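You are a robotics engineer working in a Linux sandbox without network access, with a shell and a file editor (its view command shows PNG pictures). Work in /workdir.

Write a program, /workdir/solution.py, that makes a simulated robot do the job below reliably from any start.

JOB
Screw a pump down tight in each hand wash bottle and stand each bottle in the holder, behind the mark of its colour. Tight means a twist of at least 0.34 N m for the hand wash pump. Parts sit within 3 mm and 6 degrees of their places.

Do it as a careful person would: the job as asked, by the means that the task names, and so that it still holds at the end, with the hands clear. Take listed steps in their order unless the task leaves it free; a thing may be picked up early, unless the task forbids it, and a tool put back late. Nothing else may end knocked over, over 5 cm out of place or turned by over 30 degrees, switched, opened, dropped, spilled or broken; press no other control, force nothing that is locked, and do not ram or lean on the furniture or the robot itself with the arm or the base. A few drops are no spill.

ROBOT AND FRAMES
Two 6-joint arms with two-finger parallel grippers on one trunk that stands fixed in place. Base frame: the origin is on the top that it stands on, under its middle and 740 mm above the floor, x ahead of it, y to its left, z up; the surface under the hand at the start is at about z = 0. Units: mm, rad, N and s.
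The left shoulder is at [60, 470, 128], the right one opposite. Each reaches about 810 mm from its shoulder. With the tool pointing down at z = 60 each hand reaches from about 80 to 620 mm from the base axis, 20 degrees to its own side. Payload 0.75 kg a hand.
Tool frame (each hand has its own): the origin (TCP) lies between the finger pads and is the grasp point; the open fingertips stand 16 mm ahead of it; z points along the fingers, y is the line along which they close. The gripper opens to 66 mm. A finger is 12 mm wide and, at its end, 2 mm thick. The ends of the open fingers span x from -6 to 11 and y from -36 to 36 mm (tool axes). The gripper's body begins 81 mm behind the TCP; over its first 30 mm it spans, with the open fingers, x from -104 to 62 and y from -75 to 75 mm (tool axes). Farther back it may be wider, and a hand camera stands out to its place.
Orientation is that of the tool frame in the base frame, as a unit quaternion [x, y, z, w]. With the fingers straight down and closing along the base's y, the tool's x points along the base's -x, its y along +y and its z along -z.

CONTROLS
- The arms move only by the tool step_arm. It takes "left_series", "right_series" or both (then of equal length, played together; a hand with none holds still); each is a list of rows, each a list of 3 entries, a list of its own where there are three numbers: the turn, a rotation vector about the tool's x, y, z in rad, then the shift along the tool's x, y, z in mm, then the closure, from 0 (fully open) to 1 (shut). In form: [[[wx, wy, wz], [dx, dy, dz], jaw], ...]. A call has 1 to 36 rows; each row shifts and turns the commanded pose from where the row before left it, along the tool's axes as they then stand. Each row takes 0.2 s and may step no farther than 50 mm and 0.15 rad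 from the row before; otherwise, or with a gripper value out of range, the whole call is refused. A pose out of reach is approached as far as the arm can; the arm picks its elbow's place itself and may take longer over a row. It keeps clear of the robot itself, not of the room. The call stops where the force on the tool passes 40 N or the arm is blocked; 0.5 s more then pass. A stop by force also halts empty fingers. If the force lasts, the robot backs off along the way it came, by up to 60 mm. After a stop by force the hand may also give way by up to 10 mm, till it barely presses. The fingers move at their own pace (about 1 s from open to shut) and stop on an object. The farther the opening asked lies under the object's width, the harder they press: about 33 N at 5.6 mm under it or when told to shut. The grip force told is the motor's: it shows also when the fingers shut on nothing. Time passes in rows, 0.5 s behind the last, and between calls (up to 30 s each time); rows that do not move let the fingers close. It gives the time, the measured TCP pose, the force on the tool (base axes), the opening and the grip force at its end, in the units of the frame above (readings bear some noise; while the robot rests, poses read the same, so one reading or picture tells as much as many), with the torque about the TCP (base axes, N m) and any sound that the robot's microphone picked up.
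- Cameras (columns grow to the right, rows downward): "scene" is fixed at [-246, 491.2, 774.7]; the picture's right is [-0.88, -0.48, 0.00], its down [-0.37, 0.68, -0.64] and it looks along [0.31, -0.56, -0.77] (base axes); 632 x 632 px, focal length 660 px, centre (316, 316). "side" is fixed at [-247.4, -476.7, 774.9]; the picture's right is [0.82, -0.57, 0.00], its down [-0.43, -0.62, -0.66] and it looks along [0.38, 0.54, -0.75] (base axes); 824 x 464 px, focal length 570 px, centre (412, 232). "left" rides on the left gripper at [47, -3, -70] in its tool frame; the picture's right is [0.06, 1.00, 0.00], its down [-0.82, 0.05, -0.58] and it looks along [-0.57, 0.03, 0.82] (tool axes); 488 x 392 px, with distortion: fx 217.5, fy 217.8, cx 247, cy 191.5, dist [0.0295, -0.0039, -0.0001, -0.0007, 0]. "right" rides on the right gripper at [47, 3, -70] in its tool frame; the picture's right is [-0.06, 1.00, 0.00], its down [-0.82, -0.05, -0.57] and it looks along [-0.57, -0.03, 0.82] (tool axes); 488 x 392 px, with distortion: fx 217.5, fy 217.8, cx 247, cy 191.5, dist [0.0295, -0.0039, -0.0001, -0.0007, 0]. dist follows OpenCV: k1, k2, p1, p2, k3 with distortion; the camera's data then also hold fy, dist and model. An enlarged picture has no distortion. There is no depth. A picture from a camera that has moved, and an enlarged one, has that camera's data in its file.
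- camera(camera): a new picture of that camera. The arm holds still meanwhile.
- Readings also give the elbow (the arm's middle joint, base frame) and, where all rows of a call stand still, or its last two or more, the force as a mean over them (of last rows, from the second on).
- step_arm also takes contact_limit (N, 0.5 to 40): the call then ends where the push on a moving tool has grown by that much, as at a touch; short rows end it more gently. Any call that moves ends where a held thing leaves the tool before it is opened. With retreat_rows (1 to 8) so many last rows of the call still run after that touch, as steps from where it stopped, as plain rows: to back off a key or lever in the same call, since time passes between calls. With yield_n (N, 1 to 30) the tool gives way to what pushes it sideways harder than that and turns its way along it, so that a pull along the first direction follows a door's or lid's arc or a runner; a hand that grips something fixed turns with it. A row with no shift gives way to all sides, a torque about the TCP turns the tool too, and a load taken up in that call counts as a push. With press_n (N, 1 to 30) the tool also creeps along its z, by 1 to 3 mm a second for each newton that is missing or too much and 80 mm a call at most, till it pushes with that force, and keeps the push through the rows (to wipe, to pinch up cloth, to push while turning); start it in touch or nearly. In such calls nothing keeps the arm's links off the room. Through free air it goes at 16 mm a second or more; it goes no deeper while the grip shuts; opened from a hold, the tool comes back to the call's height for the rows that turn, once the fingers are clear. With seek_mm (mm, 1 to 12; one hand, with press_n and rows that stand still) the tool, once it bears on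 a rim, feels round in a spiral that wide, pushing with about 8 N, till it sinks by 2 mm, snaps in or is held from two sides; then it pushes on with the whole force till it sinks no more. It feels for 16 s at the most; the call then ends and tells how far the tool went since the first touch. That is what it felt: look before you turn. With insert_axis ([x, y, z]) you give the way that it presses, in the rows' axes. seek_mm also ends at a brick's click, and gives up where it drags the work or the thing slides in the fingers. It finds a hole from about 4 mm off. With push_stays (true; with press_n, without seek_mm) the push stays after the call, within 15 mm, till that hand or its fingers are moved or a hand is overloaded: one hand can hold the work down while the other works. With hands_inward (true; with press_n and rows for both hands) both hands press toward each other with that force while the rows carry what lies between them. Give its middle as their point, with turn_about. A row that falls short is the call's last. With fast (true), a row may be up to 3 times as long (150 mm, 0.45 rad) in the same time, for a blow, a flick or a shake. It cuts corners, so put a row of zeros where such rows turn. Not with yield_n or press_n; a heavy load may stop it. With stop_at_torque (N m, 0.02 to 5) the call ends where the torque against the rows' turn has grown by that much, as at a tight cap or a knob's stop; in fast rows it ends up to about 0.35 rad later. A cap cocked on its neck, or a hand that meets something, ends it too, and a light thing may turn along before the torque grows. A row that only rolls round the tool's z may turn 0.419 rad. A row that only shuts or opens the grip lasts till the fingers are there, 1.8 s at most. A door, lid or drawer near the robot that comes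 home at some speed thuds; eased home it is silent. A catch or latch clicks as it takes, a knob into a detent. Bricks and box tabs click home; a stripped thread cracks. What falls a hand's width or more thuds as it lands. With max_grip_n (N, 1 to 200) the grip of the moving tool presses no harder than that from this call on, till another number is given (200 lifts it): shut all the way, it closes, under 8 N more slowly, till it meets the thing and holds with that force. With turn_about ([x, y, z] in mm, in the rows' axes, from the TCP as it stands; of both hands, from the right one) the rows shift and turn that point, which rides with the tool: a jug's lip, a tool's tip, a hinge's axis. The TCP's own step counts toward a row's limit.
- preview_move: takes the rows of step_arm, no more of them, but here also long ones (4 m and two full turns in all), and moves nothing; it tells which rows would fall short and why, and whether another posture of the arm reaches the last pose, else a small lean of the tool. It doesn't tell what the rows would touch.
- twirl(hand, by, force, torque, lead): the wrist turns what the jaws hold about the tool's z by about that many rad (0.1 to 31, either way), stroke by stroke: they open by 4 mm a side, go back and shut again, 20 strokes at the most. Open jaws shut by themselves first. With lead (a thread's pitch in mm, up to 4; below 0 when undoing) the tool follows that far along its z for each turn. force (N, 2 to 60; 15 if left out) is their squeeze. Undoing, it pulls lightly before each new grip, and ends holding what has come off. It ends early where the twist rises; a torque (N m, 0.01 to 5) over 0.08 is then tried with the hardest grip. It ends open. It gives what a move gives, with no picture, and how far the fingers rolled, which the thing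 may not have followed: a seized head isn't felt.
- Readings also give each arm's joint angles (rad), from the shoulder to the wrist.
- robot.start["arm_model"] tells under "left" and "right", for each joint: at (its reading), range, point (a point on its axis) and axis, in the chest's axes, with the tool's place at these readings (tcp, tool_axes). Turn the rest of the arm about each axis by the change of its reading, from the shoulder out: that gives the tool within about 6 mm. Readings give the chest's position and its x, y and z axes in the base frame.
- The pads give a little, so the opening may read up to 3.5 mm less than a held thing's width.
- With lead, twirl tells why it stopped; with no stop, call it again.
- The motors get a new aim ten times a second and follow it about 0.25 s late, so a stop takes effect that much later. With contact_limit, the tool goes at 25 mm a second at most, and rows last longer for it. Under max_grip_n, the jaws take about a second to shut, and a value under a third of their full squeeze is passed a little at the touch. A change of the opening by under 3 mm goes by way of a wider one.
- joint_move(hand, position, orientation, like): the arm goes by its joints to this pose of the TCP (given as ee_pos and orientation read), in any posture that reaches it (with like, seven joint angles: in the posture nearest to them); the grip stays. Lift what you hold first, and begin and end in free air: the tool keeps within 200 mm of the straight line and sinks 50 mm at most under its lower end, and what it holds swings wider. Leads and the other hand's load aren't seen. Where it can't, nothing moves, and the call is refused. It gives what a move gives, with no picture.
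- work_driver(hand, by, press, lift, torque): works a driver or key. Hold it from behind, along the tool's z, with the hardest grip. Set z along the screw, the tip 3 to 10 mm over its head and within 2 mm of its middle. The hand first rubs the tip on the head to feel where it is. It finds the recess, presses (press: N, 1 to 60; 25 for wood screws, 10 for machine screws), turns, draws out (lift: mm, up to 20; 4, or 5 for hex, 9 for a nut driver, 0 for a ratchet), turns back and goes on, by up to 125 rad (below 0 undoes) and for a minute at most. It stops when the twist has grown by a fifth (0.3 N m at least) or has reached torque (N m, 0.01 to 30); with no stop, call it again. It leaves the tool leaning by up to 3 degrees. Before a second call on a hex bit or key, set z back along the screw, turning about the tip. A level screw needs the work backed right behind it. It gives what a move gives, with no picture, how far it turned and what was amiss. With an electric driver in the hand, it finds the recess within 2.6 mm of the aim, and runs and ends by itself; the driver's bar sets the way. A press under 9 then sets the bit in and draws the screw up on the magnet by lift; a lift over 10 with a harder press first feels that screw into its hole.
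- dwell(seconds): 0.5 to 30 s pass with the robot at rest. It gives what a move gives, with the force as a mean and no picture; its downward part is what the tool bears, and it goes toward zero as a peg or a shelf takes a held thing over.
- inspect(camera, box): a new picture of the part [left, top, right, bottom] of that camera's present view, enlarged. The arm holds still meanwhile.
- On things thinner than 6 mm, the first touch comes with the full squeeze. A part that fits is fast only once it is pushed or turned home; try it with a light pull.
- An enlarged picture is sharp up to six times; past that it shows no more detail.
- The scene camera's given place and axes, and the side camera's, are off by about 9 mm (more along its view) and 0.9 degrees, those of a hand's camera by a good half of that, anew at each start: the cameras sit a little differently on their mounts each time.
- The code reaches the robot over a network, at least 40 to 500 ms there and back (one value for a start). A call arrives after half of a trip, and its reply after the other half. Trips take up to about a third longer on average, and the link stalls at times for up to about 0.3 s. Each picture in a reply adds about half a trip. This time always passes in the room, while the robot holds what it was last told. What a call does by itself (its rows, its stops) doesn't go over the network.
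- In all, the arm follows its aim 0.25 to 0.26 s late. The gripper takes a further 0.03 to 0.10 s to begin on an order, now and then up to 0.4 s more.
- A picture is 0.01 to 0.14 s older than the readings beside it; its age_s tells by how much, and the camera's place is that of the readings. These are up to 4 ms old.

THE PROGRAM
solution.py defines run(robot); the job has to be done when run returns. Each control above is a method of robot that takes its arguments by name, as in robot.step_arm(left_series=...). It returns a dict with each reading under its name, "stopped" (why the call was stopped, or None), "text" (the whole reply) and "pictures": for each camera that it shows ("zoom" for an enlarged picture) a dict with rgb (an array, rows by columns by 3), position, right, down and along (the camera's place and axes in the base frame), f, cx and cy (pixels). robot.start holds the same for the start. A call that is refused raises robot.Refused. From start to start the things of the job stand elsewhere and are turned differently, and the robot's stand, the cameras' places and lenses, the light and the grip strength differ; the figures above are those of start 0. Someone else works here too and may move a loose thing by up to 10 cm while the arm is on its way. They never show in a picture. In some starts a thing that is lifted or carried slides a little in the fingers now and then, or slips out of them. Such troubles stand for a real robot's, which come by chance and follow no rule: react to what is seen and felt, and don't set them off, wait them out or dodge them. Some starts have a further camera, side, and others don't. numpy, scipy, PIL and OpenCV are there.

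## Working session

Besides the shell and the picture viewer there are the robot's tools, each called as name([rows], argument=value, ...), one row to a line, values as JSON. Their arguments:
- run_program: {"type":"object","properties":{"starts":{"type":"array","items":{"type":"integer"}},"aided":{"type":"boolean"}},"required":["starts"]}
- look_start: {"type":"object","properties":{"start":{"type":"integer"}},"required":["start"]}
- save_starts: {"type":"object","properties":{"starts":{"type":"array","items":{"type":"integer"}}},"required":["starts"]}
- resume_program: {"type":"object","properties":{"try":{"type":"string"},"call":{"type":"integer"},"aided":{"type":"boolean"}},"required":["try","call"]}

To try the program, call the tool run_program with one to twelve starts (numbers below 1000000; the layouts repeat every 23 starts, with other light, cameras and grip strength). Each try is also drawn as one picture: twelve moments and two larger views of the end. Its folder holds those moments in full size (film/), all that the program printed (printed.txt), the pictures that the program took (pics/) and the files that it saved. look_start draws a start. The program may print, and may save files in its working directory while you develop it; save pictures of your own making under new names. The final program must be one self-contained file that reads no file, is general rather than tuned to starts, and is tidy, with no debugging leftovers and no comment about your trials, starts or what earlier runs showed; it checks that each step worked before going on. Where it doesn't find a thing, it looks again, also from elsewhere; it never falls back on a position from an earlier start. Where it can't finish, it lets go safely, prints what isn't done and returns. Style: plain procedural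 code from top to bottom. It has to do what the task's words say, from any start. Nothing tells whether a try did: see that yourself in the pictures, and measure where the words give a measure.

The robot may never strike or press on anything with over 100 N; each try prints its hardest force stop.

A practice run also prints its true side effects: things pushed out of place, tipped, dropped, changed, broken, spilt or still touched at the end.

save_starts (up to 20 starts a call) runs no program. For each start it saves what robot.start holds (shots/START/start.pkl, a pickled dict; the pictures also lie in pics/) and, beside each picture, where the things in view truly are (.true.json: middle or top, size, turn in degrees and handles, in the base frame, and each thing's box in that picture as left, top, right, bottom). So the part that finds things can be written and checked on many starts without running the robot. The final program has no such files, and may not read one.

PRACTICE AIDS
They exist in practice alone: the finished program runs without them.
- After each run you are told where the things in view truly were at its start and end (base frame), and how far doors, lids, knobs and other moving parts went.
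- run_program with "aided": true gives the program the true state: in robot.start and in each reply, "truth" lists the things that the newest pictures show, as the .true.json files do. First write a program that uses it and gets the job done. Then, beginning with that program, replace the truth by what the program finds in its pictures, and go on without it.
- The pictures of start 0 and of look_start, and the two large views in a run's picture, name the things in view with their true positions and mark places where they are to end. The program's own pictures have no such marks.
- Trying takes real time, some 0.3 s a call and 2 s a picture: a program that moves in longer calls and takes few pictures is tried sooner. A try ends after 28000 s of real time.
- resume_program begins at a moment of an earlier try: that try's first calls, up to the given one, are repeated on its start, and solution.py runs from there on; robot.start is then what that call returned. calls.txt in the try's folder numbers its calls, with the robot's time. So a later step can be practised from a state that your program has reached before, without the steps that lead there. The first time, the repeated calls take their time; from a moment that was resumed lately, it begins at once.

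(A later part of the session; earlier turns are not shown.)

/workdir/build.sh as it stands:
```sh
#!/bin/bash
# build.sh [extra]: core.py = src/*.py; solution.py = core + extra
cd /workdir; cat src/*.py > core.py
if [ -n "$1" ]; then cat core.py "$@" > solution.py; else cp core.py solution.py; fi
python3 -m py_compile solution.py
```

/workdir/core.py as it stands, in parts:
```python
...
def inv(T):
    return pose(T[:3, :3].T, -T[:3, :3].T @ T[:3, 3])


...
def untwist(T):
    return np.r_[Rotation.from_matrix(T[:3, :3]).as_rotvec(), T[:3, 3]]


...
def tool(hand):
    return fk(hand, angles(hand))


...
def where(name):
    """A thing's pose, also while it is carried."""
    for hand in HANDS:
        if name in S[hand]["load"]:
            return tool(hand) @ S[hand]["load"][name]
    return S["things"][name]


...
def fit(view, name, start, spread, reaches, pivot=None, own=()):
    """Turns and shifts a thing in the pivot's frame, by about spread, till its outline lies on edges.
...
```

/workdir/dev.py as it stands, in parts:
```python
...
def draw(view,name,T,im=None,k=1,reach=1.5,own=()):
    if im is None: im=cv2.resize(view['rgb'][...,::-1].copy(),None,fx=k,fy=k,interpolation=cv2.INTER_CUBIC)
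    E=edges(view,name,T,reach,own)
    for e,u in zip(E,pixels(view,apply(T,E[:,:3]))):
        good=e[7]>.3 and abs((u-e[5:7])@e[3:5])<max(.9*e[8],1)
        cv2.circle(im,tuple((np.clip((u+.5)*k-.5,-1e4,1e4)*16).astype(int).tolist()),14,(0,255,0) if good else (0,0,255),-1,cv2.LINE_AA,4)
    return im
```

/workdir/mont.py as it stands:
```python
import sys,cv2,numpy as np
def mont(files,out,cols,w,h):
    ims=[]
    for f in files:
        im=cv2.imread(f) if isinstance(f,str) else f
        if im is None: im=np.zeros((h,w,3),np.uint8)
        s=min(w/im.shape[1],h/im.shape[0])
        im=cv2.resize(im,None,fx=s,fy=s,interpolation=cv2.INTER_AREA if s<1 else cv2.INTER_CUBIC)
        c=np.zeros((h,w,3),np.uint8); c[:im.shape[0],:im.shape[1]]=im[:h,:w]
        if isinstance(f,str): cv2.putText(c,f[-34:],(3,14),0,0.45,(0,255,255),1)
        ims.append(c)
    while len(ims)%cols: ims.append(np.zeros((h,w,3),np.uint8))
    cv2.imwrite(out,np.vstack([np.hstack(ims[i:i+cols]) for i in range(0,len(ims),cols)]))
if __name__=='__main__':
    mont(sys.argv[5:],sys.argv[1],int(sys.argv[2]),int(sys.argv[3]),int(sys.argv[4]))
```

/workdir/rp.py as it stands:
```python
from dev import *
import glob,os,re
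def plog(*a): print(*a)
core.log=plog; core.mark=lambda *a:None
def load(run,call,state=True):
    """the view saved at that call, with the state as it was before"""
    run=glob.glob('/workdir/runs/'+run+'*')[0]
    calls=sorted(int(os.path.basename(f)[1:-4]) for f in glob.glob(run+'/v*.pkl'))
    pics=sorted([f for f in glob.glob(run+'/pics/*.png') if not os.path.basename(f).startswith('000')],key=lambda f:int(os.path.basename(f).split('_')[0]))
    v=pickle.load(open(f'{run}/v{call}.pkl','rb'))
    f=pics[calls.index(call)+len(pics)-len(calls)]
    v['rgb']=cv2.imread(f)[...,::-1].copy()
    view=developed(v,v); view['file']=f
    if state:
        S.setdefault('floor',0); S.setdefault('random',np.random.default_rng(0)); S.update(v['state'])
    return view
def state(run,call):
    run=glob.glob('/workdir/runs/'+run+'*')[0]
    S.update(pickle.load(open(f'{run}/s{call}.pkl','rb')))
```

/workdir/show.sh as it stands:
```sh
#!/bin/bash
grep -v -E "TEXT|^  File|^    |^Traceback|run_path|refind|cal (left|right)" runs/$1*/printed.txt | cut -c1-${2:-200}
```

```bash
cd /workdir && ./show.sh 020_start10 | head -170
```

```text
 192.1 #72 MARK surveyed cpu 21 {'leaflet': [376.5, 103.5, -3.3], 'holder': [179.6, 25.7, -0.0], 'blue bottle': [164.6, -154.3, -0.1], 'purple bottle': [10.8, 146.5, 0.0], 'first pump': [89.0, 219.7, 
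 192.1 #72 SHIFT second pump right [ 280.  -300.    15.8] 8.00 True
 217.0 #81 sight right second pump ([ 105.18 -315.64   15.79] [1.37 0.82 0.04] 0.94 194)
 219.6 #83 sight right second pump ([ 105.07 -315.58   15.64] [-0.11  0.06 -0.15] 0.95 193)
 224.3 #85 at grip [-0.   -0.   -0.   -0.35  0.4   0.65]
 226.6 #87 gripped [-0.    0.   -0.    0.17 -0.51  1.13] F [-0.33 -0.15  0.3 ] M [ 0.05 -0.04 -0.05] w 30.10 32.90
 228.4 #89 in hand second pump [ 0.13  0.16 -0.09  0.17 -0.44  0.5 ] [ 105.55 -315.68   23.69] 0.93 170 F [ 0.2  0.3 -3. ] M [ 0.08 -0.01  0.01] w 30.10 33.10
 233.1 #91 in hand second pump [-0.08  0.07  0.01  0.02 -0.02  0.01] [ 279.02 -300.84   23.65] 0.93 170 F [-3.  -1.7  0.1] M [0.04 0.02 0.08] w 30.10 32.90
 237.4 #93 down [-0.73 -0.74 -0.34] F [ 0.4 -0.8 10.3] M [-0.04  0.06  0.08] w 30.10 32.80
 243.9 #97 sight right second pump ([ 279.42 -300.99   15.83] [ 0.15 -0.26  0.03] 0.94 193)
 243.9 #97 STATION blue bottle second pump right [ 160. -225.    0.] -1.31
 251.0 #99 SHIFT blue bottle right [ 160. -225.    0.] 8.00 True
 256.8 #103 sight right blue bottle ([ 165.92 -150.95    0.26] [1.32 3.32 0.31] 0.97 118)
 261.8 #106 sight right blue bottle ([ 165.74 -151.12   -0.04] [-0.18 -0.17 -0.3 ] 0.99 117)
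 269.7 #111 at grip [-0.   -0.   -0.01 -0.3   1.31  0.81]
 272.6 #113 gripped [ 0.    0.   -0.   -0.1  -0.16  0.73] F [0.39 0.87 0.09] M [0.04 0.01 0.  ] w 23.90 32.70
 274.4 #115 in hand blue bottle [ 0.42 -0.03  0.06  0.11 -0.1  -0.05] [ 165.66 -150.22    6.99] 0.96 94 F [ 0.5 -0.2 -4.9] M [ 0.02 -0.05 -0.04] w 23.90 32.80
 277.5 #117 in hand blue bottle [-0.    0.05  0.12 -0.05 -0.01  0.09] [ 158.15 -222.9     7.41] 0.95 94 F [ 1.1  3.3 -1.5] M [-0.01  0.   -0.03] w 23.90 33.50
 284.0 #121 down [0.59 2.54 0.42] F [0.1 0.  0. ] M [0.   0.04 0.04] w 23.90 33.00
 289.2 #125 sight right blue bottle ([ 160.38 -222.61    0.12] [-0.21 -0.15  0.12] 0.99 118)
 311.1 #134 sight left blue bottle ([ 159.81 -222.93    0.95] [-0.57 -0.32  0.82] 0.94 127)
 315.1 #137 sight left blue bottle ([ 159.91 -222.71    2.  ] [0.1  0.21 1.06] 0.84 135)
 323.5 #142 at grip [-0.    0.01 -0.    1.64  1.04 -0.11]
 326.2 #144 gripped [-0.    0.   -0.01  0.78  0.1   0.05] F [0.39 1.71 0.18] M [-0.05 -0.04  0.04] w 54.80 32.70
 326.2 #144 MARK steadied blue bottle cpu 26 {'leaflet': [376.5, 103.5, -3.3], 'holder': [179.6, 25.7, -0.0], 'blue bottle': [159.9, -222.7, 2.0], 'purple bottle': [10.8, 146.5, 0.0], 'first pump': [8
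 337.6 #151 sight right second pump ([ 279.31 -300.65   15.7 ] [-0.11  0.35 -0.13] 0.95 159)
 340.6 #153 sight right second pump ([ 279.63 -300.81   15.75] [ 0.32 -0.17  0.05] 0.95 150)
 348.7 #158 at grip [ 0.    0.01 -0.    0.58 -0.32  0.1 ]
 351.1 #160 gripped [-0.    0.    0.01  0.61  1.18 -0.5 ] F [-0.65 -1.09 -0.19] M [-0.03 -0.03  0.02] w 29.90 32.90
 353.7 #162 in hand second pump [ 0.09 -0.38 -0.12 -0.17  0.94  0.36] [ 279.51 -299.76   41.1 ] 0.98 117 F [ 0.  -0.6 -3.7] M [ 0.05  0.   -0.01] w 29.90 32.70
 361.1 #164 in hand second pump [-0.42 -1.93  0.87 -0.55  0.25  1.25] [ 163.35 -222.51  227.45] 0.80 116 F [-0.5  0.6  0.7] M [-0.08  0.03 -0.01] w 29.90 33.00
 361.1 #165 neck [-3.08  4.16 -0.07] 0.66 95
 367.0 #168 in hand second pump [-0.51 -4.22  1.81  0.98 -0.01 -0.34] [ 157.59 -213.99  208.33] 0.85 126 F [-2.  -5.1 24.9] M [-0.39  0.57  0.18] w 29.90 32.90
 369.9 #170 in hand second pump [-1.23 -0.84  0.68  0.17 -0.11 -0.08] [ 159.54 -219.62  230.46] 0.84 126 F [-0.5  0.5 -2.6] M [ 0.05 -0.06 -0.04] w 29.90 33.00
 369.9 #171 neck [-1.09  1.15 -0.06] 0.65 96
 375.9 #174 in hand second pump [-1.84 -5.92  1.98  1.15 -0.08  0.36] [ 156.81 -212.47  208.23] 0.83 135 F [-2.9 -4.6 26.9] M [-0.49  0.56  0.07] w 30.10 32.80
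 379.0 #176 in hand second pump [-0.32 -1.86  0.14  0.04 -0.13  0.28] [ 158.48 -217.31  228.25] 0.77 142 F [-2.3 -0.7 -1.8] M [-0.02 -0.06 -0.06] w 30.10 33.50
 379.0 #177 neck [-0.78  1.08 -0.04] 0.64 94
 386.3 #181 in hand second pump [-0.19 -6.5   1.49  1.33 -0.17  2.13] [ 154.55 -211.99  207.74] 0.72 150 F [-4.3 -5.9 31.1] M [-0.62  0.62  0.02] w 30.20 32.60
 389.3 #183 in hand second pump [-0.16 -1.1  -0.07  0.15 -0.24  0.78] [ 156.97 -216.14  230.24] 0.74 157 F [ 0.   1.3 -2.1] M [-0.04 -0.08 -0.02] w 30.20 33.20
 389.3 #184 neck [-1.54  1.63 -0.05] 0.56 99
Trouble: the second pump does not go into the blue bottle
 389.3 #184 MARK trouble cpu 29 {'leaflet': [376.5, 103.5, -3.3], 'holder': [179.6, 25.7, -0.0], 'blue bottle': [155.0, -216.3, 0.0], 'purple bottle': [10.8, 146.5, 0.0], 'first pump': [89.0, 219.7, 1
 402.7 #188 down [-1.05  0.57 -0.87] F [0.7 1.1 1.5] M [-0.02  0.03 -0.02] w 29.90 33.00
 407.9 #192 sight right second pump ([ 273.85 -302.11   15.9 ] [-4.73 -1.87  0.1 ] 0.96 183)
 436.2 #201 MARK let go cpu 31 {'leaflet': [376.5, 103.5, -3.3], 'holder': [179.6, 25.7, -0.0], 'blue bottle': [155.0, -216.3, 0.0], 'purple bottle': [10.8, 146.5, 0.0], 'first pump': [89.0, 219.7, 15
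 445.7 #207 MARK surveyed cpu 32 {'leaflet': [376.7, 103.8, -3.3], 'holder': [180.0, 26.1, -0.0], 'blue bottle': [159.6, -224.2, 0.0], 'purple bottle': [11.0, 145.5, 0.0], 'first pump': [89.3, 220.0, 
 445.7 #207 STATION purple bottle first pump left [-20. 165.   0.] 0.62
 445.7 #207 SHIFT purple bottle left [-20. 165.   0.] 8.00 True
 456.1 #213 sight left purple bottle ([ 10.96 144.8    0.51] [-0.03 -0.7   0.49] 0.97 116)
 461.3 #215 sight left purple bottle ([ 11.06 145.02   0.15] [ 0.1   0.23 -0.37] 0.97 116)
 466.8 #218 at grip [ 0.   -0.    0.   -0.32  0.24 -0.71]
 469.2 #220 gripped [ 0.   -0.   -0.    0.29  0.11 -1.48] F [0.37 2.85 0.28] M [-0.07 -0.01  0.03] w 24.10 32.50
 471.0 #222 in hand purple bottle [ 0.02 -0.11  0.7   0.07  0.05 -0.09] [ 10.85 145.23   9.29] 0.96 97 F [-0.1 -0.7 -3.7] M [-0.01  0.03 -0.01] w 24.10 32.70
 473.8 #224 in hand purple bottle [ 0.01 -0.07  0.16  0.11  0.01 -0.13] [-19.33 164.82   9.19] 0.96 97 F [ 0.3 -3.8 -1.6] M [ 0.11 -0.02 -0.03] w 24.10 33.00
 478.1 #226 down [1.06 3.07 0.16] F [0.3 4.2 6.5] M [ 0.13 -0.06 -0.02] w 24.10 32.90
 483.3 #230 sight left purple bottle ([-19.31 168.27   0.31] [-0.37  0.2   0.31] 0.97 116)
Trouble: the right arm finds no free way
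 494.4 #235 MARK trouble cpu 38 {'leaflet': [376.7, 103.8, -3.3], 'holder': [180.0, 26.1, -0.0], 'blue bottle': [159.6, -224.2, 0.0], 'purple bottle': [-19.3, 168.3, 0.3], 'first pump': [89.3, 220.0, 
 494.4 #235 MARK let go cpu 38 {'leaflet': [376.7, 103.8, -3.3], 'holder': [180.0, 26.1, -0.0], 'blue bottle': [159.6, -224.2, 0.0], 'purple bottle': [-19.3, 168.3, 0.3], 'first pump': [89.3, 220.0, 1
 494.4 #237 MARK surveyed cpu 39 {'leaflet': [376.8, 105.2, 0.0], 'holder': [180.0, 26.8, -0.1], 'blue bottle': [158.7, -224.9, 0.0], 'purple bottle': [-18.8, 170.2, -0.0], 'first pump': [89.6, 220.3,
 494.4 #237 STATION blue bottle second pump right [ 158.7  -224.92    0.  ] -1.31
 517.5 #246 sight left blue bottle ([ 158.4  -224.44    0.72] [-0.3   0.48  0.7 ] 0.92 130)
 521.6 #249 sight left blue bottle ([ 158.31 -224.28    1.73] [-0.09  0.15  1.01] 0.83 135)
 530.1 #254 at grip [ 0.01 -0.    0.01  1.2  -0.78 -0.28]
 532.9 #256 gripped [ 0.   -0.    0.    1.17 -0.58 -0.25] F [0.47 0.72 0.76] M [ 0.04 -0.03  0.  ] w 54.80 32.90
 532.9 #256 MARK steadied blue bottle cpu 42 {'leaflet': [376.8, 105.2, 0.0], 'holder': [180.0, 26.8, -0.1], 'blue bottle': [158.3, -224.3, 1.7], 'purple bottle': [-18.8, 170.2, -0.0], 'first pump': [
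 545.6 #264 sight right second pump ([ 273.94 -301.91   15.81] [ 0.73  0.05 -0.12] 0.98 166)
 548.5 #266 sight right second pump ([ 273.96 -301.9    15.83] [0.02 0.01 0.01] 0.95 158)
 552.9 #268 at grip [-0.    0.    0.    0.61 -0.    0.48]
 555.1 #270 gripped [ 0.    0.    0.    1.25 -1.03  0.53] F [ 0.37 -0.46  2.54] M [ 0.08 -0.02 -0.01] w 29.90 32.70
 557.7 #272 in hand second pump [ 1.56  0.05 -0.72 -0.23 -0.96  0.48] [ 273.09 -302.05   39.8 ] 0.98 121 F [-0.3 -0.3 -3.2] M [ 0.05 -0.02  0.  ] w 29.90 33.10
 564.9 #274 in hand second pump [-0.08 -3.03  0.78 -0.43  0.19  1.41] [ 161.97 -223.22  227.45] 0.75 126 F [-0.3  0.5  0.4] M [ 0.04 -0.04 -0.03] w 29.90 33.20
 564.9 #275 neck [ 0.09  0.1  -0.09] 0.86 96
 574.6 #281 in hand second pump [ 5.08 -6.66  1.75 -0.12 -0.37  0.54] [ 161.02 -224.88  188.19] 0.56 122 F [ 0.8 -0.4  1.9] M [-0.03  0.1  -0.02] w 29.90 33.10
 578.5 #283 in hand second pump [-4.63  0.69 -2.17  0.61 -0.16 -0.99] [ 162.16 -224.25  230.28] 0.61 137 F [ 2.2  1.2 -0.7] M [-0.07 -0.07 -0.02] w 29.90 33.10
 578.5 #284 neck [-0.44  0.01 -0.06] 0.87 96
 585.9 #288 in hand second pump [-0.39  4.16 -0.08 -0.42  0.28  0.72] [ 158.3  -221.69  190.13] 0.75 116 F [0.1 0.2 2.2] M [ 0.09  0.14 -0.01] w 29.90 33.50
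 590.7 #291 in hand second pump [-1.36 12.91 -0.5  -2.5   0.06 -3.5 ] [ 159.6  -225.09  150.38] 0.77 66 F [-1.4  4.   2.7] M [0.25 0.16 0.  ] w 29.90 32.80
 597.2 #293 in hand second pump [ 2.73  2.74  1.52 -0.32 -0.72  1.21] [ 160.53 -223.76  227.91] 0.79 74 F [-0.7 -1.3 -2.9] M [ 0.07 -0.04 -0.05] w 29.90 33.00
 597.2 #294 neck [-2.16  2.78 -0.1 ] 0.74 85
 604.4 #298 in hand second pump [-0.7   2.85 -1.12  0.4   0.41  1.19] [ 157.78 -217.03  191.53] 0.83 65 F [0.3 0.1 4.7] M [-0.1   0.14  0.06] w 29.90 33.00
 611.8 #303 in hand second pump [-2.13 22.05  3.32  0.56 -1.09  3.45] [ 151.09 -217.82  150.97] 0.97 58 F [-4.6 11.5  6.9] M [ 1.07  0.43 -0.21] w 30.10 32.90
 618.7 #305 in hand second pump [-0.87  2.12  0.44  0.36 -0.26  0.59] [ 162.7  -226.74  222.1 ] 1.00 58 F [ 0.6 -1.2 -3.4] M [ 0.03 -0.01  0.03] w 30.10 32.80
 618.7 #306 neck [0. 0. 0.] 0.00 0
Trouble: the second pump does not go into the blue bottle
 618.7 #306 MARK trouble cpu 46 {'leaflet': [376.8, 105.2, 0.0], 'holder': [180.0, 26.8, -0.1], 'blue bottle': [155.8, -221.4, 0.0], 'purple bottle': [-18.8, 170.2, -0.0], 'first pump': [89.6, 220.3, 
 621.5 #308    STOP stopped in row 20 (right hand): the arm was blocked; the commanded pose is now the measured one
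While letting go: the right arm was stopped on its way: stopped in row 20 (right hand): the arm was blocked; the commanded pose is now the measured one
 657.4 #319 MARK let go cpu 46 {'leaflet': [376.8, 105.2, 0.0], 'holder': [180.0, 26.8, -0.1], 'blue bottle': [155.8, -221.4, 0.0], 'purple bottle': [-18.8, 170.2, -0.0], 'first pump': [89.6, 220.3, 1
 657.4 #321 MARK surveyed cpu 48 {'leaflet': [377.4, 104.3, -3.3], 'holder': [180.6, 26.6, -0.1], 'blue bottle': [164.5, -200.9, -0.0], 'purple bottle': [-18.7, 169.8, -0.0], 'first pump': [89.8, 220.
 657.4 #321 STATION purple bottle first pump left [-18.73 169.76  -0.  ] 0.73
Trouble: the right arm finds no free way
 662.6 #323 MARK trouble cpu 51 {'leaflet': [377.4, 104.3, -3.3], 'holder': [180.6, 26.6, -0.1], 'blue bottle': [164.5, -200.9, -0.0], 'purple bottle': [-18.7, 169.8, -0.0], 'first pump': [89.8, 220.0
 662.6 #323 MARK let go cpu 51 {'leaflet': [377.4, 104.3, -3.3], 'holder': [180.6, 26.6, -0.1], 'blue bottle': [164.5, -200.9, -0.0], 'purple bottle': [-18.7, 169.8, -0.0], 'first pump': [89.8, 220.0,
 662.6 #325 MARK surveyed cpu 52 {'leaflet': [377.1, 104.1, -3.2], 'holder': [180.2, 26.2, -0.0], 'blue bottle': [164.2, -201.3, -0.0], 'purple bottle': [-19.2, 169.3, -0.0], 'first pump': [89.6, 219.
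 662.6 #325 STATION blue bottle second pump right [ 160. -225.    0.] -1.31
 662.6 #325 SHIFT blue bottle right [ 160. -225.    0.] 8.00 True
 677.4 #330 sight right blue bottle ([ 165.16 -200.57    0.26] [0.95 0.77 0.3 ] 0.92 118)
 684.6 #334 sight right blue bottle ([ 165.21 -200.83   -0.1 ] [ 0.05 -0.26 -0.36] 0.97 116)
 692.6 #339 at grip [0.   0.01 0.01 1.11 0.72 0.93]
 695.0 #341 gripped [0.   0.01 0.01 1.11 0.54 0.94] F [0.31 1.41 0.16] M [ 0.07 -0.03  0.01] w 24.30 33.00
 696.8 #343 in hand blue bottle [ 0.33 -0.01  0.91 -0.06  0.42  0.22] [ 163.61 -200.04    7.33] 0.94 94 F [-0.9 -0.2 -4.6] M [ 0.01 -0.06 -0.07] w 24.30 33.60
 699.3 #345 in hand blue bottle [ 0.1  -0.04  0.12  0.08  0.14 -0.08] [ 160.14 -225.85    7.95] 0.96 93 F [ 2.4  4.  -1.6] M [ 0.06 -0.03  0.05] w 24.30 33.40
 704.8 #348 down [-1.79 -0.08 -0.45] F [-2.3 -3.  14.1] M [-0.25 -0.04  0.07] w 24.30 33.10
 711.1 #352 sight right blue bottle ([ 158.2  -224.75   -0.03] [-0.01  0.33 -0.03] 0.97 118)
 733.1 #361 sight left blue bottle ([ 157.57 -225.14    0.9 ] [-0.63 -0.39  0.93] 0.93 129)
 737.3 #364 sight left blue bottle ([ 157.58 -225.09    1.94] [0.01 0.05 1.03] 0.78 135)
 744.6 #368 at grip [ 0.   -0.    0.01 -0.08  0.3   0.69]
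 747.3 #370 gripped [ 0.   -0.    0.01  0.19 -0.25  0.46] F [ 0.32 -1.47  0.85] M [ 0.08  0.03 -0.05] w 55.00 32.70
 747.3 #370 MARK steadied blue bottle cpu 60 {'leaflet': [377.1, 104.1, -3.2], 'holder': [180.2, 26.2, -0.0], 'blue bottle': [157.6, -225.1, 1.9], 'purple bottle': [-19.2, 169.3, -0.0], 'first pump': 
 758.9 #377 sight right second pump None
Trouble: the right hand has no room at the second pump
 758.9 #378 MARK trouble cpu 62 {'leaflet': [377.1, 104.1, -3.2], 'holder': [180.2, 26.2, -0.0], 'blue bottle': [157.6, -225.1, 1.9], 'purple bottle': [-19.2, 169.3, -0.0], 'first pump': [89.6, 219.8,
 788.5 #387 MARK let go cpu 63 {'leaflet': [377.1, 104.1, -3.2], 'holder': [180.2, 26.2, -0.0], 'blue bottle': [157.6, -225.1, 1.9], 'purple bottle': [-19.2, 169.3, -0.0], 'first pump': [89.6, 219.8, 
 788.5 #389 MARK surveyed cpu 63 {'leaflet': [377.0, 103.8, -3.4], 'holder': [180.1, 26.0, 0.0], 'blue bottle': [157.5, -225.1, 0.0], 'purple bottle': [-19.3, 169.3, -0.0], 'first pump': [89.5, 219.9,
 788.5 #389 STATION purple bottle first pump left [-19.3  169.26  -0.  ] 0.73
Trouble: the right arm finds no free way
 793.2 #391 MARK trouble cpu 66 {'leaflet': [377.0, 103.8, -3.4], 'holder': [180.1, 26.0, 0.0], 'blue bottle': [157.5, -225.1, 0.0], 'purple bottle': [-19.3, 169.3, -0.0], 'first pump': [89.5, 219.9, 
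 793.2 #391 MARK let go cpu 66 {'leaflet': [377.0, 103.8, -3.4], 'holder': [180.1, 26.0, 0.0], 'blue bottle': [157.5, -225.1, 0.0], 'purple bottle': [-19.3, 169.3, -0.0], 'first pump': [89.5, 219.9, 1
 793.2 #393 MARK surveyed cpu 68 {'leaflet': [377.2, 103.7, -3.3], 'holder': [180.4, 25.9, -0.0], 'blue bottle': [157.7, -224.7, 0.0], 'purple bottle': [-19.1, 169.3, 0.0], 'first pump': [89.7, 219.8,
 793.2 #393 STATION blue bottle second pump right [ 157.73 -224.72    0.  ] -1.31
 813.0 #399 sight left blue bottle ([ 156.85 -224.69    1.63] [-0.88  0.03  1.61] 0.93 127)
 815.9 #401 sight left blue bottle ([ 157.52 -224.69    1.94] [ 0.67 -0.    0.31] 0.79 134)
 823.0 #405 at grip [ 0.    0.    0.    0.73 -0.25  0.46]
 826.0 #407 gripped [ 0.   -0.   -0.   -0.01 -0.45  0.11] F [ 1.11 -2.42  0.1 ] M [-0.15 -0.11  0.04] w 54.90 33.10
 826.0 #407 MARK steadied blue bottle cpu 70 {'leaflet': [377.2, 103.7, -3.3], 'holder': [180.4, 25.9, -0.0], 'blue bottle': [157.5, -224.7, 1.9], 'purple bottle': [-19.1, 169.3, 0.0], 'first pump': [
 837.7 #415 sight right second pump ([ 311.16 -392.17   16.07] [ 1.17 -2.67  0.29] 0.94 152)
 840.6 #417 sight right second pump ([ 311.1  -392.25   15.94] [-0.05 -0.07 -0.12] 0.96 143)
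 844.1 #418 at grip [-0.    0.   -0.   -0.11 -0.08 -0.33]
 846.4 #420 gripped [ 0.   -0.    0.   -0.68 -1.21  0.6 ] F [0.46 0.13 2.16] M [0.01 0.04 0.02] w 30.30 33.40
 849.6 #422 in hand second pump [ 2.23 -0.22 -1.15 -1.1  -1.04  0.81] [ 311.69 -394.57   41.68] 0.98 96 F [-0.7 -0.7 -2.8] M [ 0.03 -0.03 -0.05] w 30.30 32.90
 856.4 #424 in hand second pump [ 0.21 -0.68  0.8  -0.82  0.23  2.18] [ 160.67 -224.04  227.38] 0.68 96 F [0.3 1.5 1.6] M [ 0.01 -0.07  0.02] w 30.30 32.70
 856.4 #425 neck [-1.81  5.21 -0.06] 0.77 90
 864.5 #430 in hand second pump [ 2.58 -0.82  1.15 -0.1  -0.42  0.09] [ 159.89 -219.82  188.54] 0.74 89 F [ 0.5 -0.6  1.7] M [-0.09  0.07  0.04] w 30.30 33.30
 869.9 #433 in hand second pump [ 1.12  5.7  -0.64 -0.35  0.1   4.45] [ 154.21 -216.36  147.44] 0.87 59 F [ 3.   0.4 -2.1] M [0.01 0.02 0.03] w 30.30 32.80
 877.2 #438 in hand second pump [ 0.12  0.45 -0.09  0.09  0.06  0.17] [ 155.38 -219.64  126.32] 0.91 58 F [-0.1 -0.1 -2.9] M [ 0.    0.07 -0.02] w 30.30 33.40
 880.1 #440 in hand second pump [ 0.03  0.3   0.11 -0.   -0.02 -0.03] [ 156.99 -219.43  112.07] 0.95 58 F [0.1 0.1 1.4] M [-0.02  0.06  0.03] w 30.30 33.00
 897.3 #446 sight right blue bottle ([ 156.49 -224.1    -0.76] [ 0.78 -4.62 -0.76] 0.90 167)
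 897.3 #446 collar [ 158.95 -223.72  112.58] [0.01 0.01 1.  ] 1.00 79
 901.2 #447 at grip [-0.    0.    0.    0.63 -0.68 -0.27]
 903.6 #449 gripped [-0.    0.    0.01  0.34 -0.26  0.61] F [-0.01  0.37  6.95] M [-0.11  0.16  0.09] w 29.90 33.20
 905.0 #450 roll 0.35 0.00 0.15 [ 0.07 -0.13 -0.2 ] F [-2.1 -1.7  6.5] M [0.03 0.16 0.15] w 29.90 33.40 | F [ 0.6 -0.8  0.3] M [-0.13  0.   -0.03]
 906.5 #451 roll 0.70 0.00 0.14 [ 0.02 -0.23 -0.33] F [-0.6  0.8  4.9] M [-0.01  0.19  0.14] w 29.90 33.40 | F [0.5 0.4 0.4] M [-0.06 -0.02 -0.07]
 907.9 #452 roll 1.05 0.00 0.14 [-0.11 -0.32 -0.52] F [-0.4 -1.1  4.6] M [0.07 0.22 0.14] w 29.90 33.00 | F [0.3 1.  0.4] M [-0.04  0.01 -0.06]
 909.3 #453 roll 1.40 0.00 0.18 [-0.11 -0.51 -0.7 ] F [-0.5 -0.4  7.4] M [-0.09  0.42  0.19] w 29.90 33.20 | F [-0.3  1.7  0. ] M [-0.09 -0.1  -0.05]
 910.7 #454 roll 1.75 0.00 0.12 [-0.34 -0.53 -0.82] F [-0.6 -1.3  7.7] M [-0.02  0.43  0.13] w 29.90 33.40 | F [ 0.5  2.2 -0.4] M [-0.07 -0.13 -0.06]
 912.2 #455 roll 2.10 0.00 0.14 [-0.43 -0.52 -1.01] F [ 0.4 -0.1  8.1] M [-0.04  0.48  0.15] w 29.90 33.10 | F [ 0.6  2.2 -0.2] M [-0.03 -0.07 -0.08]
 913.6 #456 roll 2.45 0.00 0.12 [-0.55 -0.3  -1.21] F [-1.2 -1.9 10.4] M [-0.06  0.41  0.13] w 29.90 33.60 | F [-0.1  3.7  0.7] M [-0.1  -0.05 -0.13]
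 915.0 #457 roll 2.80 0.00 0.16 [-0.46 -0.12 -1.34] F [-1.3 -1.1  8.6] M [-0.02  0.25  0.16] w 29.90 33.50 | F [-0.8  1.2 -0.3] M [-0.12  0.03 -0.08]
 916.4 #458 roll 3.15 0.00 0.14 [-0.46  0.1  -1.53] F [-2.3 -1.6  8. ] M [-0.03  0.24  0.14] w 29.90 32.80 | F [-0.2  2.4  0.1] M [-0.08  0.04 -0.07]
 917.8 #459 roll 3.50 0.00 0.20 [-0.46  0.19 -1.72] F [-1.4  0.2  4.6] M [0.05 0.07 0.2 ] w 29.90 33.00 | F [ 0.7 -0.5  0.4] M [ 0.04  0.   -0.11]
 919.1 #460 roll 3.85 0.00 0.12 [-0.46  0.38 -1.91] F [-0.4 -0.4  7.5] M [-0.05  0.13  0.12] w 29.90 33.10 | F [-0.3  0.7 -0.4] M [ 0.04  0.05 -0.08]
 920.6 #461 roll 4.20 0.00 0.11 [-0.36  0.5  -2.02] F [ 0.  -0.4  5.9] M [0.   0.06 0.11] w 29.90 33.10 | F [ 0.8 -0.6  0.4] M [ 0.04 -0.01 -0.02]
 922.0 #462 roll 4.55 0.00 0.17 [-0.24  0.45 -2.2 ] F [-1.3  1.7  3.7] M [-0.05  0.08  0.17] w 29.90 32.80 | F [ 0.7 -0.7 -0.1] M [ 0.03  0.04 -0.06]
 923.4 #463 roll 4.90 0.00 0.11 [-0.1   0.5  -2.45] F [-0.7 -0.3  5.3] M [0.   0.1  0.11] w 29.90 32.90 | F [ 0.9 -1.1  0.2] M [0.03 0.03 0.02]
 924.8 #464 roll 5.02 0.00 0.16 [-0.1   0.4  -2.63] F [-0.7  1.5  5.7] M [-0.01  0.04  0.16] w 29.90 32.80 | F [-0.3  0.2  0.4] M [ 0.01  0.02 -0.06]
 936.5 #469 sight right blue bottle ([ 159.01 -223.43    0.16] [0.06 0.29 0.16] 0.95 154)
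 936.5 #469 collar [ 158.77 -223.43  110.91] [-0.01 -0.01  1.  ] 1.00 69
 942.7 #472 at grip [ 0.    0.   -0.    0.4  -0.05 -0.32]
 944.9 #474 gripped [ 0.    0.   -0.    0.93  0.37 -0.53] F [ 0.23  0.06 -0.08] M [ 0.01 -0.03  0.01] w 29.70 32.60
 946.3 #475 roll 0.35 0.00 0.16 [-0.4  -0.06 -0.31] F [ 0.1 -0.4  2.2] M [-0.06  0.16  0.16] w 29.70 32.80 | F [ 0.   1.  -0.2] M [-0.14 -0.08 -0.04]
 947.7 #476 roll 0.70 0.00 0.10 [-0.52  0.16 -0.6 ] F [-0.3 -1.1  6.6] M [-0.07  0.19  0.1 ] w 29.70 33.00 | F [ 0.3  0.4 -0.2] M [-0.03  0.09 -0.07]
 949.1 #477 roll 1.05 0.00 0.16 [-0.62  0.42 -0.81] F [-1.7 -2.   8. ] M [-0.05  0.07  0.16] w 29.70 32.70 | F [-0.6 -0.7  0.8] M [ 0.06  0.13 -0.08]
 950.5 #478 roll 1.40 0.00 0.16 [-0.45  0.73 -1.13] F [-1.6 -1.4  9.1] M [-0.07  0.03  0.16] w 29.70 33.00 | F [ 0.  -1.1 -0.5] M [ 0.04  0.11 -0.09]
 952.0 #479 roll 1.75 0.00 0.11 [-0.35  0.93 -1.32] F [-1.   0.3  7.9] M [-0.15  0.02  0.11] w 29.70 33.30 | F [-0.2 -0.8 -0.4] M [ 0.06  0.1  -0.06]
 953.4 #480 roll 2.10 0.00 0.13 [-0.22  1.12 -1.6 ] F [-1.2  0.2  6.9] M [ 0.17 -0.06  0.13] w 29.70 32.60 | F [ 0.9 -2.2 -0.7] M [-0.02  0.21 -0.06]
 954.8 #481 roll 2.35 0.00 0.09 [-0.13  1.47 -1.66] F [-1.6  0.2  6.2] M [0.04 0.16 0.09] w 29.70 32.70 | F [ 0.  -0.7  1.1] M [ 0.    0.07 -0.09]
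 956.2 #482 roll 2.60 0.00 0.10 [ 0.07  1.54 -1.74] F [0.7 2.8 5.1] M [ 0.12 -0.04  0.1 ] w 29.70 33.20 | F [ 1.3 -2.8 -0.3] M [ 0.06  0.1  -0.06]
 957.6 #483 roll 2.85 0.00 0.12 [ 0.18  1.55 -1.92] F [-0.8  2.   6.7] M [0.03 0.16 0.12] w 29.70 32.80 | F [-0.1 -1.8 -0.1] M [ 0.    0.06 -0.07]
```

```bash
cd /workdir && cat > a.py <<'EOF'
from rp import *
fs=[]
for c in (162,164,168,274,281,291):
    v=load('020_start10',c); hand='right'; name='second pump'
    T=where(name)
    f=fit(v,name,T,[0.04, 0.1, 0.08, 2.5, 1, 3.5], (7, 5, 3, 2, 1.5), tool(hand))
    print(c,f[1],f[2],untwist(inv(tool(hand)) @ f[0] @ inv(T) @ tool(hand)) * [57, 57, 57, 1, 1, 1])
    cv2.imwrite(f'v/c{c}.png',draw(v,name,f[0])); fs.append(f'v/c{c}.png')
os.system('python3 mont.py v/m.png 3 600 500 '+' '.join(fs))
EOF
./build.sh; python3 a.py
```

```text
162 0.9829059829059829 117 [ 0.09 -0.38 -0.12 -0.17  0.94  0.36]
164 0.7962656856363705 116 [-0.42 -1.93  0.87 -0.55  0.25  1.25]
168 0.8483388979359063 126 [-0.51 -4.22  1.81  0.98 -0.01 -0.34]
274 0.7454204812743429 126 [-0.08 -3.03  0.78 -0.43  0.19  1.41]
281 0.5542447945108463 111 [ 0.81 -0.01  3.35 -0.61 -0.56  0.29]
291 0.7727272727272727 66 [-1.36 12.91 -0.5  -2.5   0.06 -3.5 ]
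```

View /workdir/v/m.png

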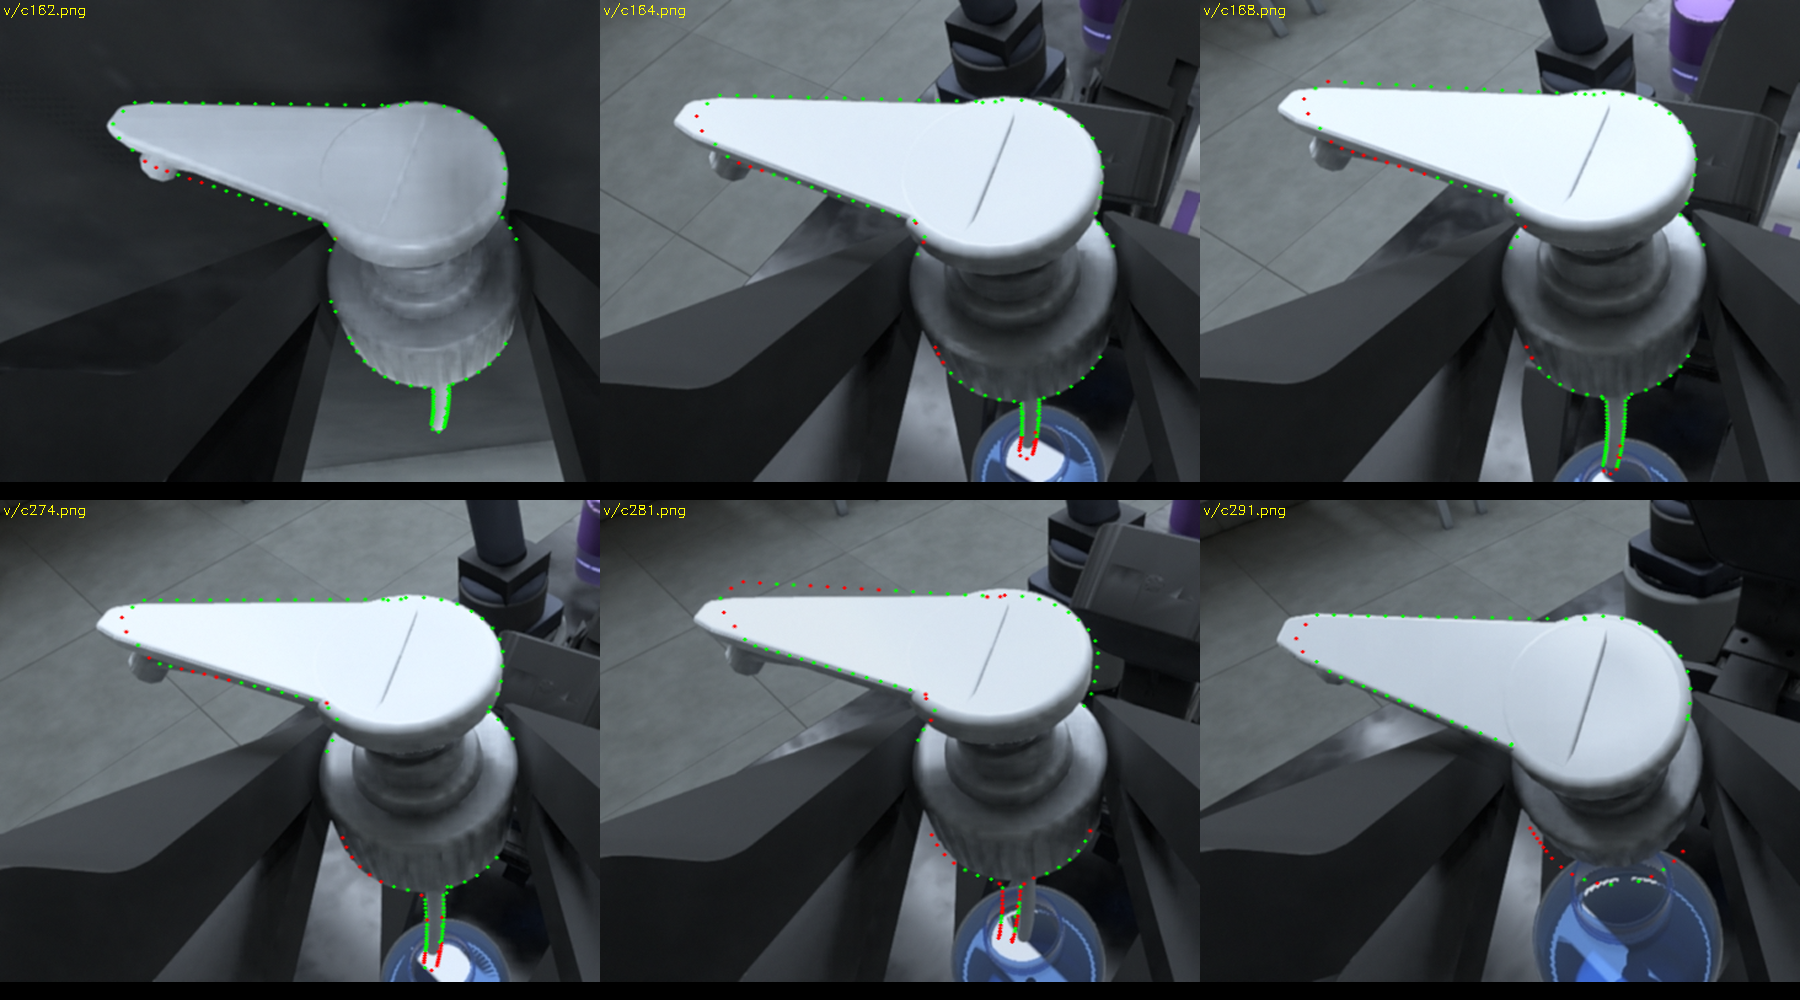

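```bash
cd /workdir && cat > a.py <<'EOF'
from rp import *
fs=[]
for r,c,name in (('020_start10',165,'blue bottle'),('020_start10',275,'blue bottle'),('020_start10',425,'blue bottle'),('020_start8',166,'purple bottle')):
    v=load(r,c)
    T=where(name)
    f=fit(v,name,T,[0.005, 0.005, 0, 4, 4, 0.3], (6, 4, 2.5, 1.5))
    print(c,f[1],f[2],f[0][:3,3]-T[:3,3])
    cv2.imwrite(f'v/c{c}.png',draw(v,name,f[0])); fs.append(f'v/c{c}.png')
    cv2.imwrite(f'v/d{c}.png',draw(v,name,T)); fs.append(f'v/d{c}.png')
os.system('python3 mont.py v/m.png 4 480 480 '+' '.join(fs))
EOF
python3 a.py
```

```text
165 0.6630356341647777 95 [-3.08  4.16 -0.07]
275 0.8603942792539828 96 [ 0.09  0.1  -0.09]
425 0.7659399652244743 90 [-1.81  5.21 -0.06]
166 0.813953488372093 86 [ 2.06  0.35 -0.12]
```

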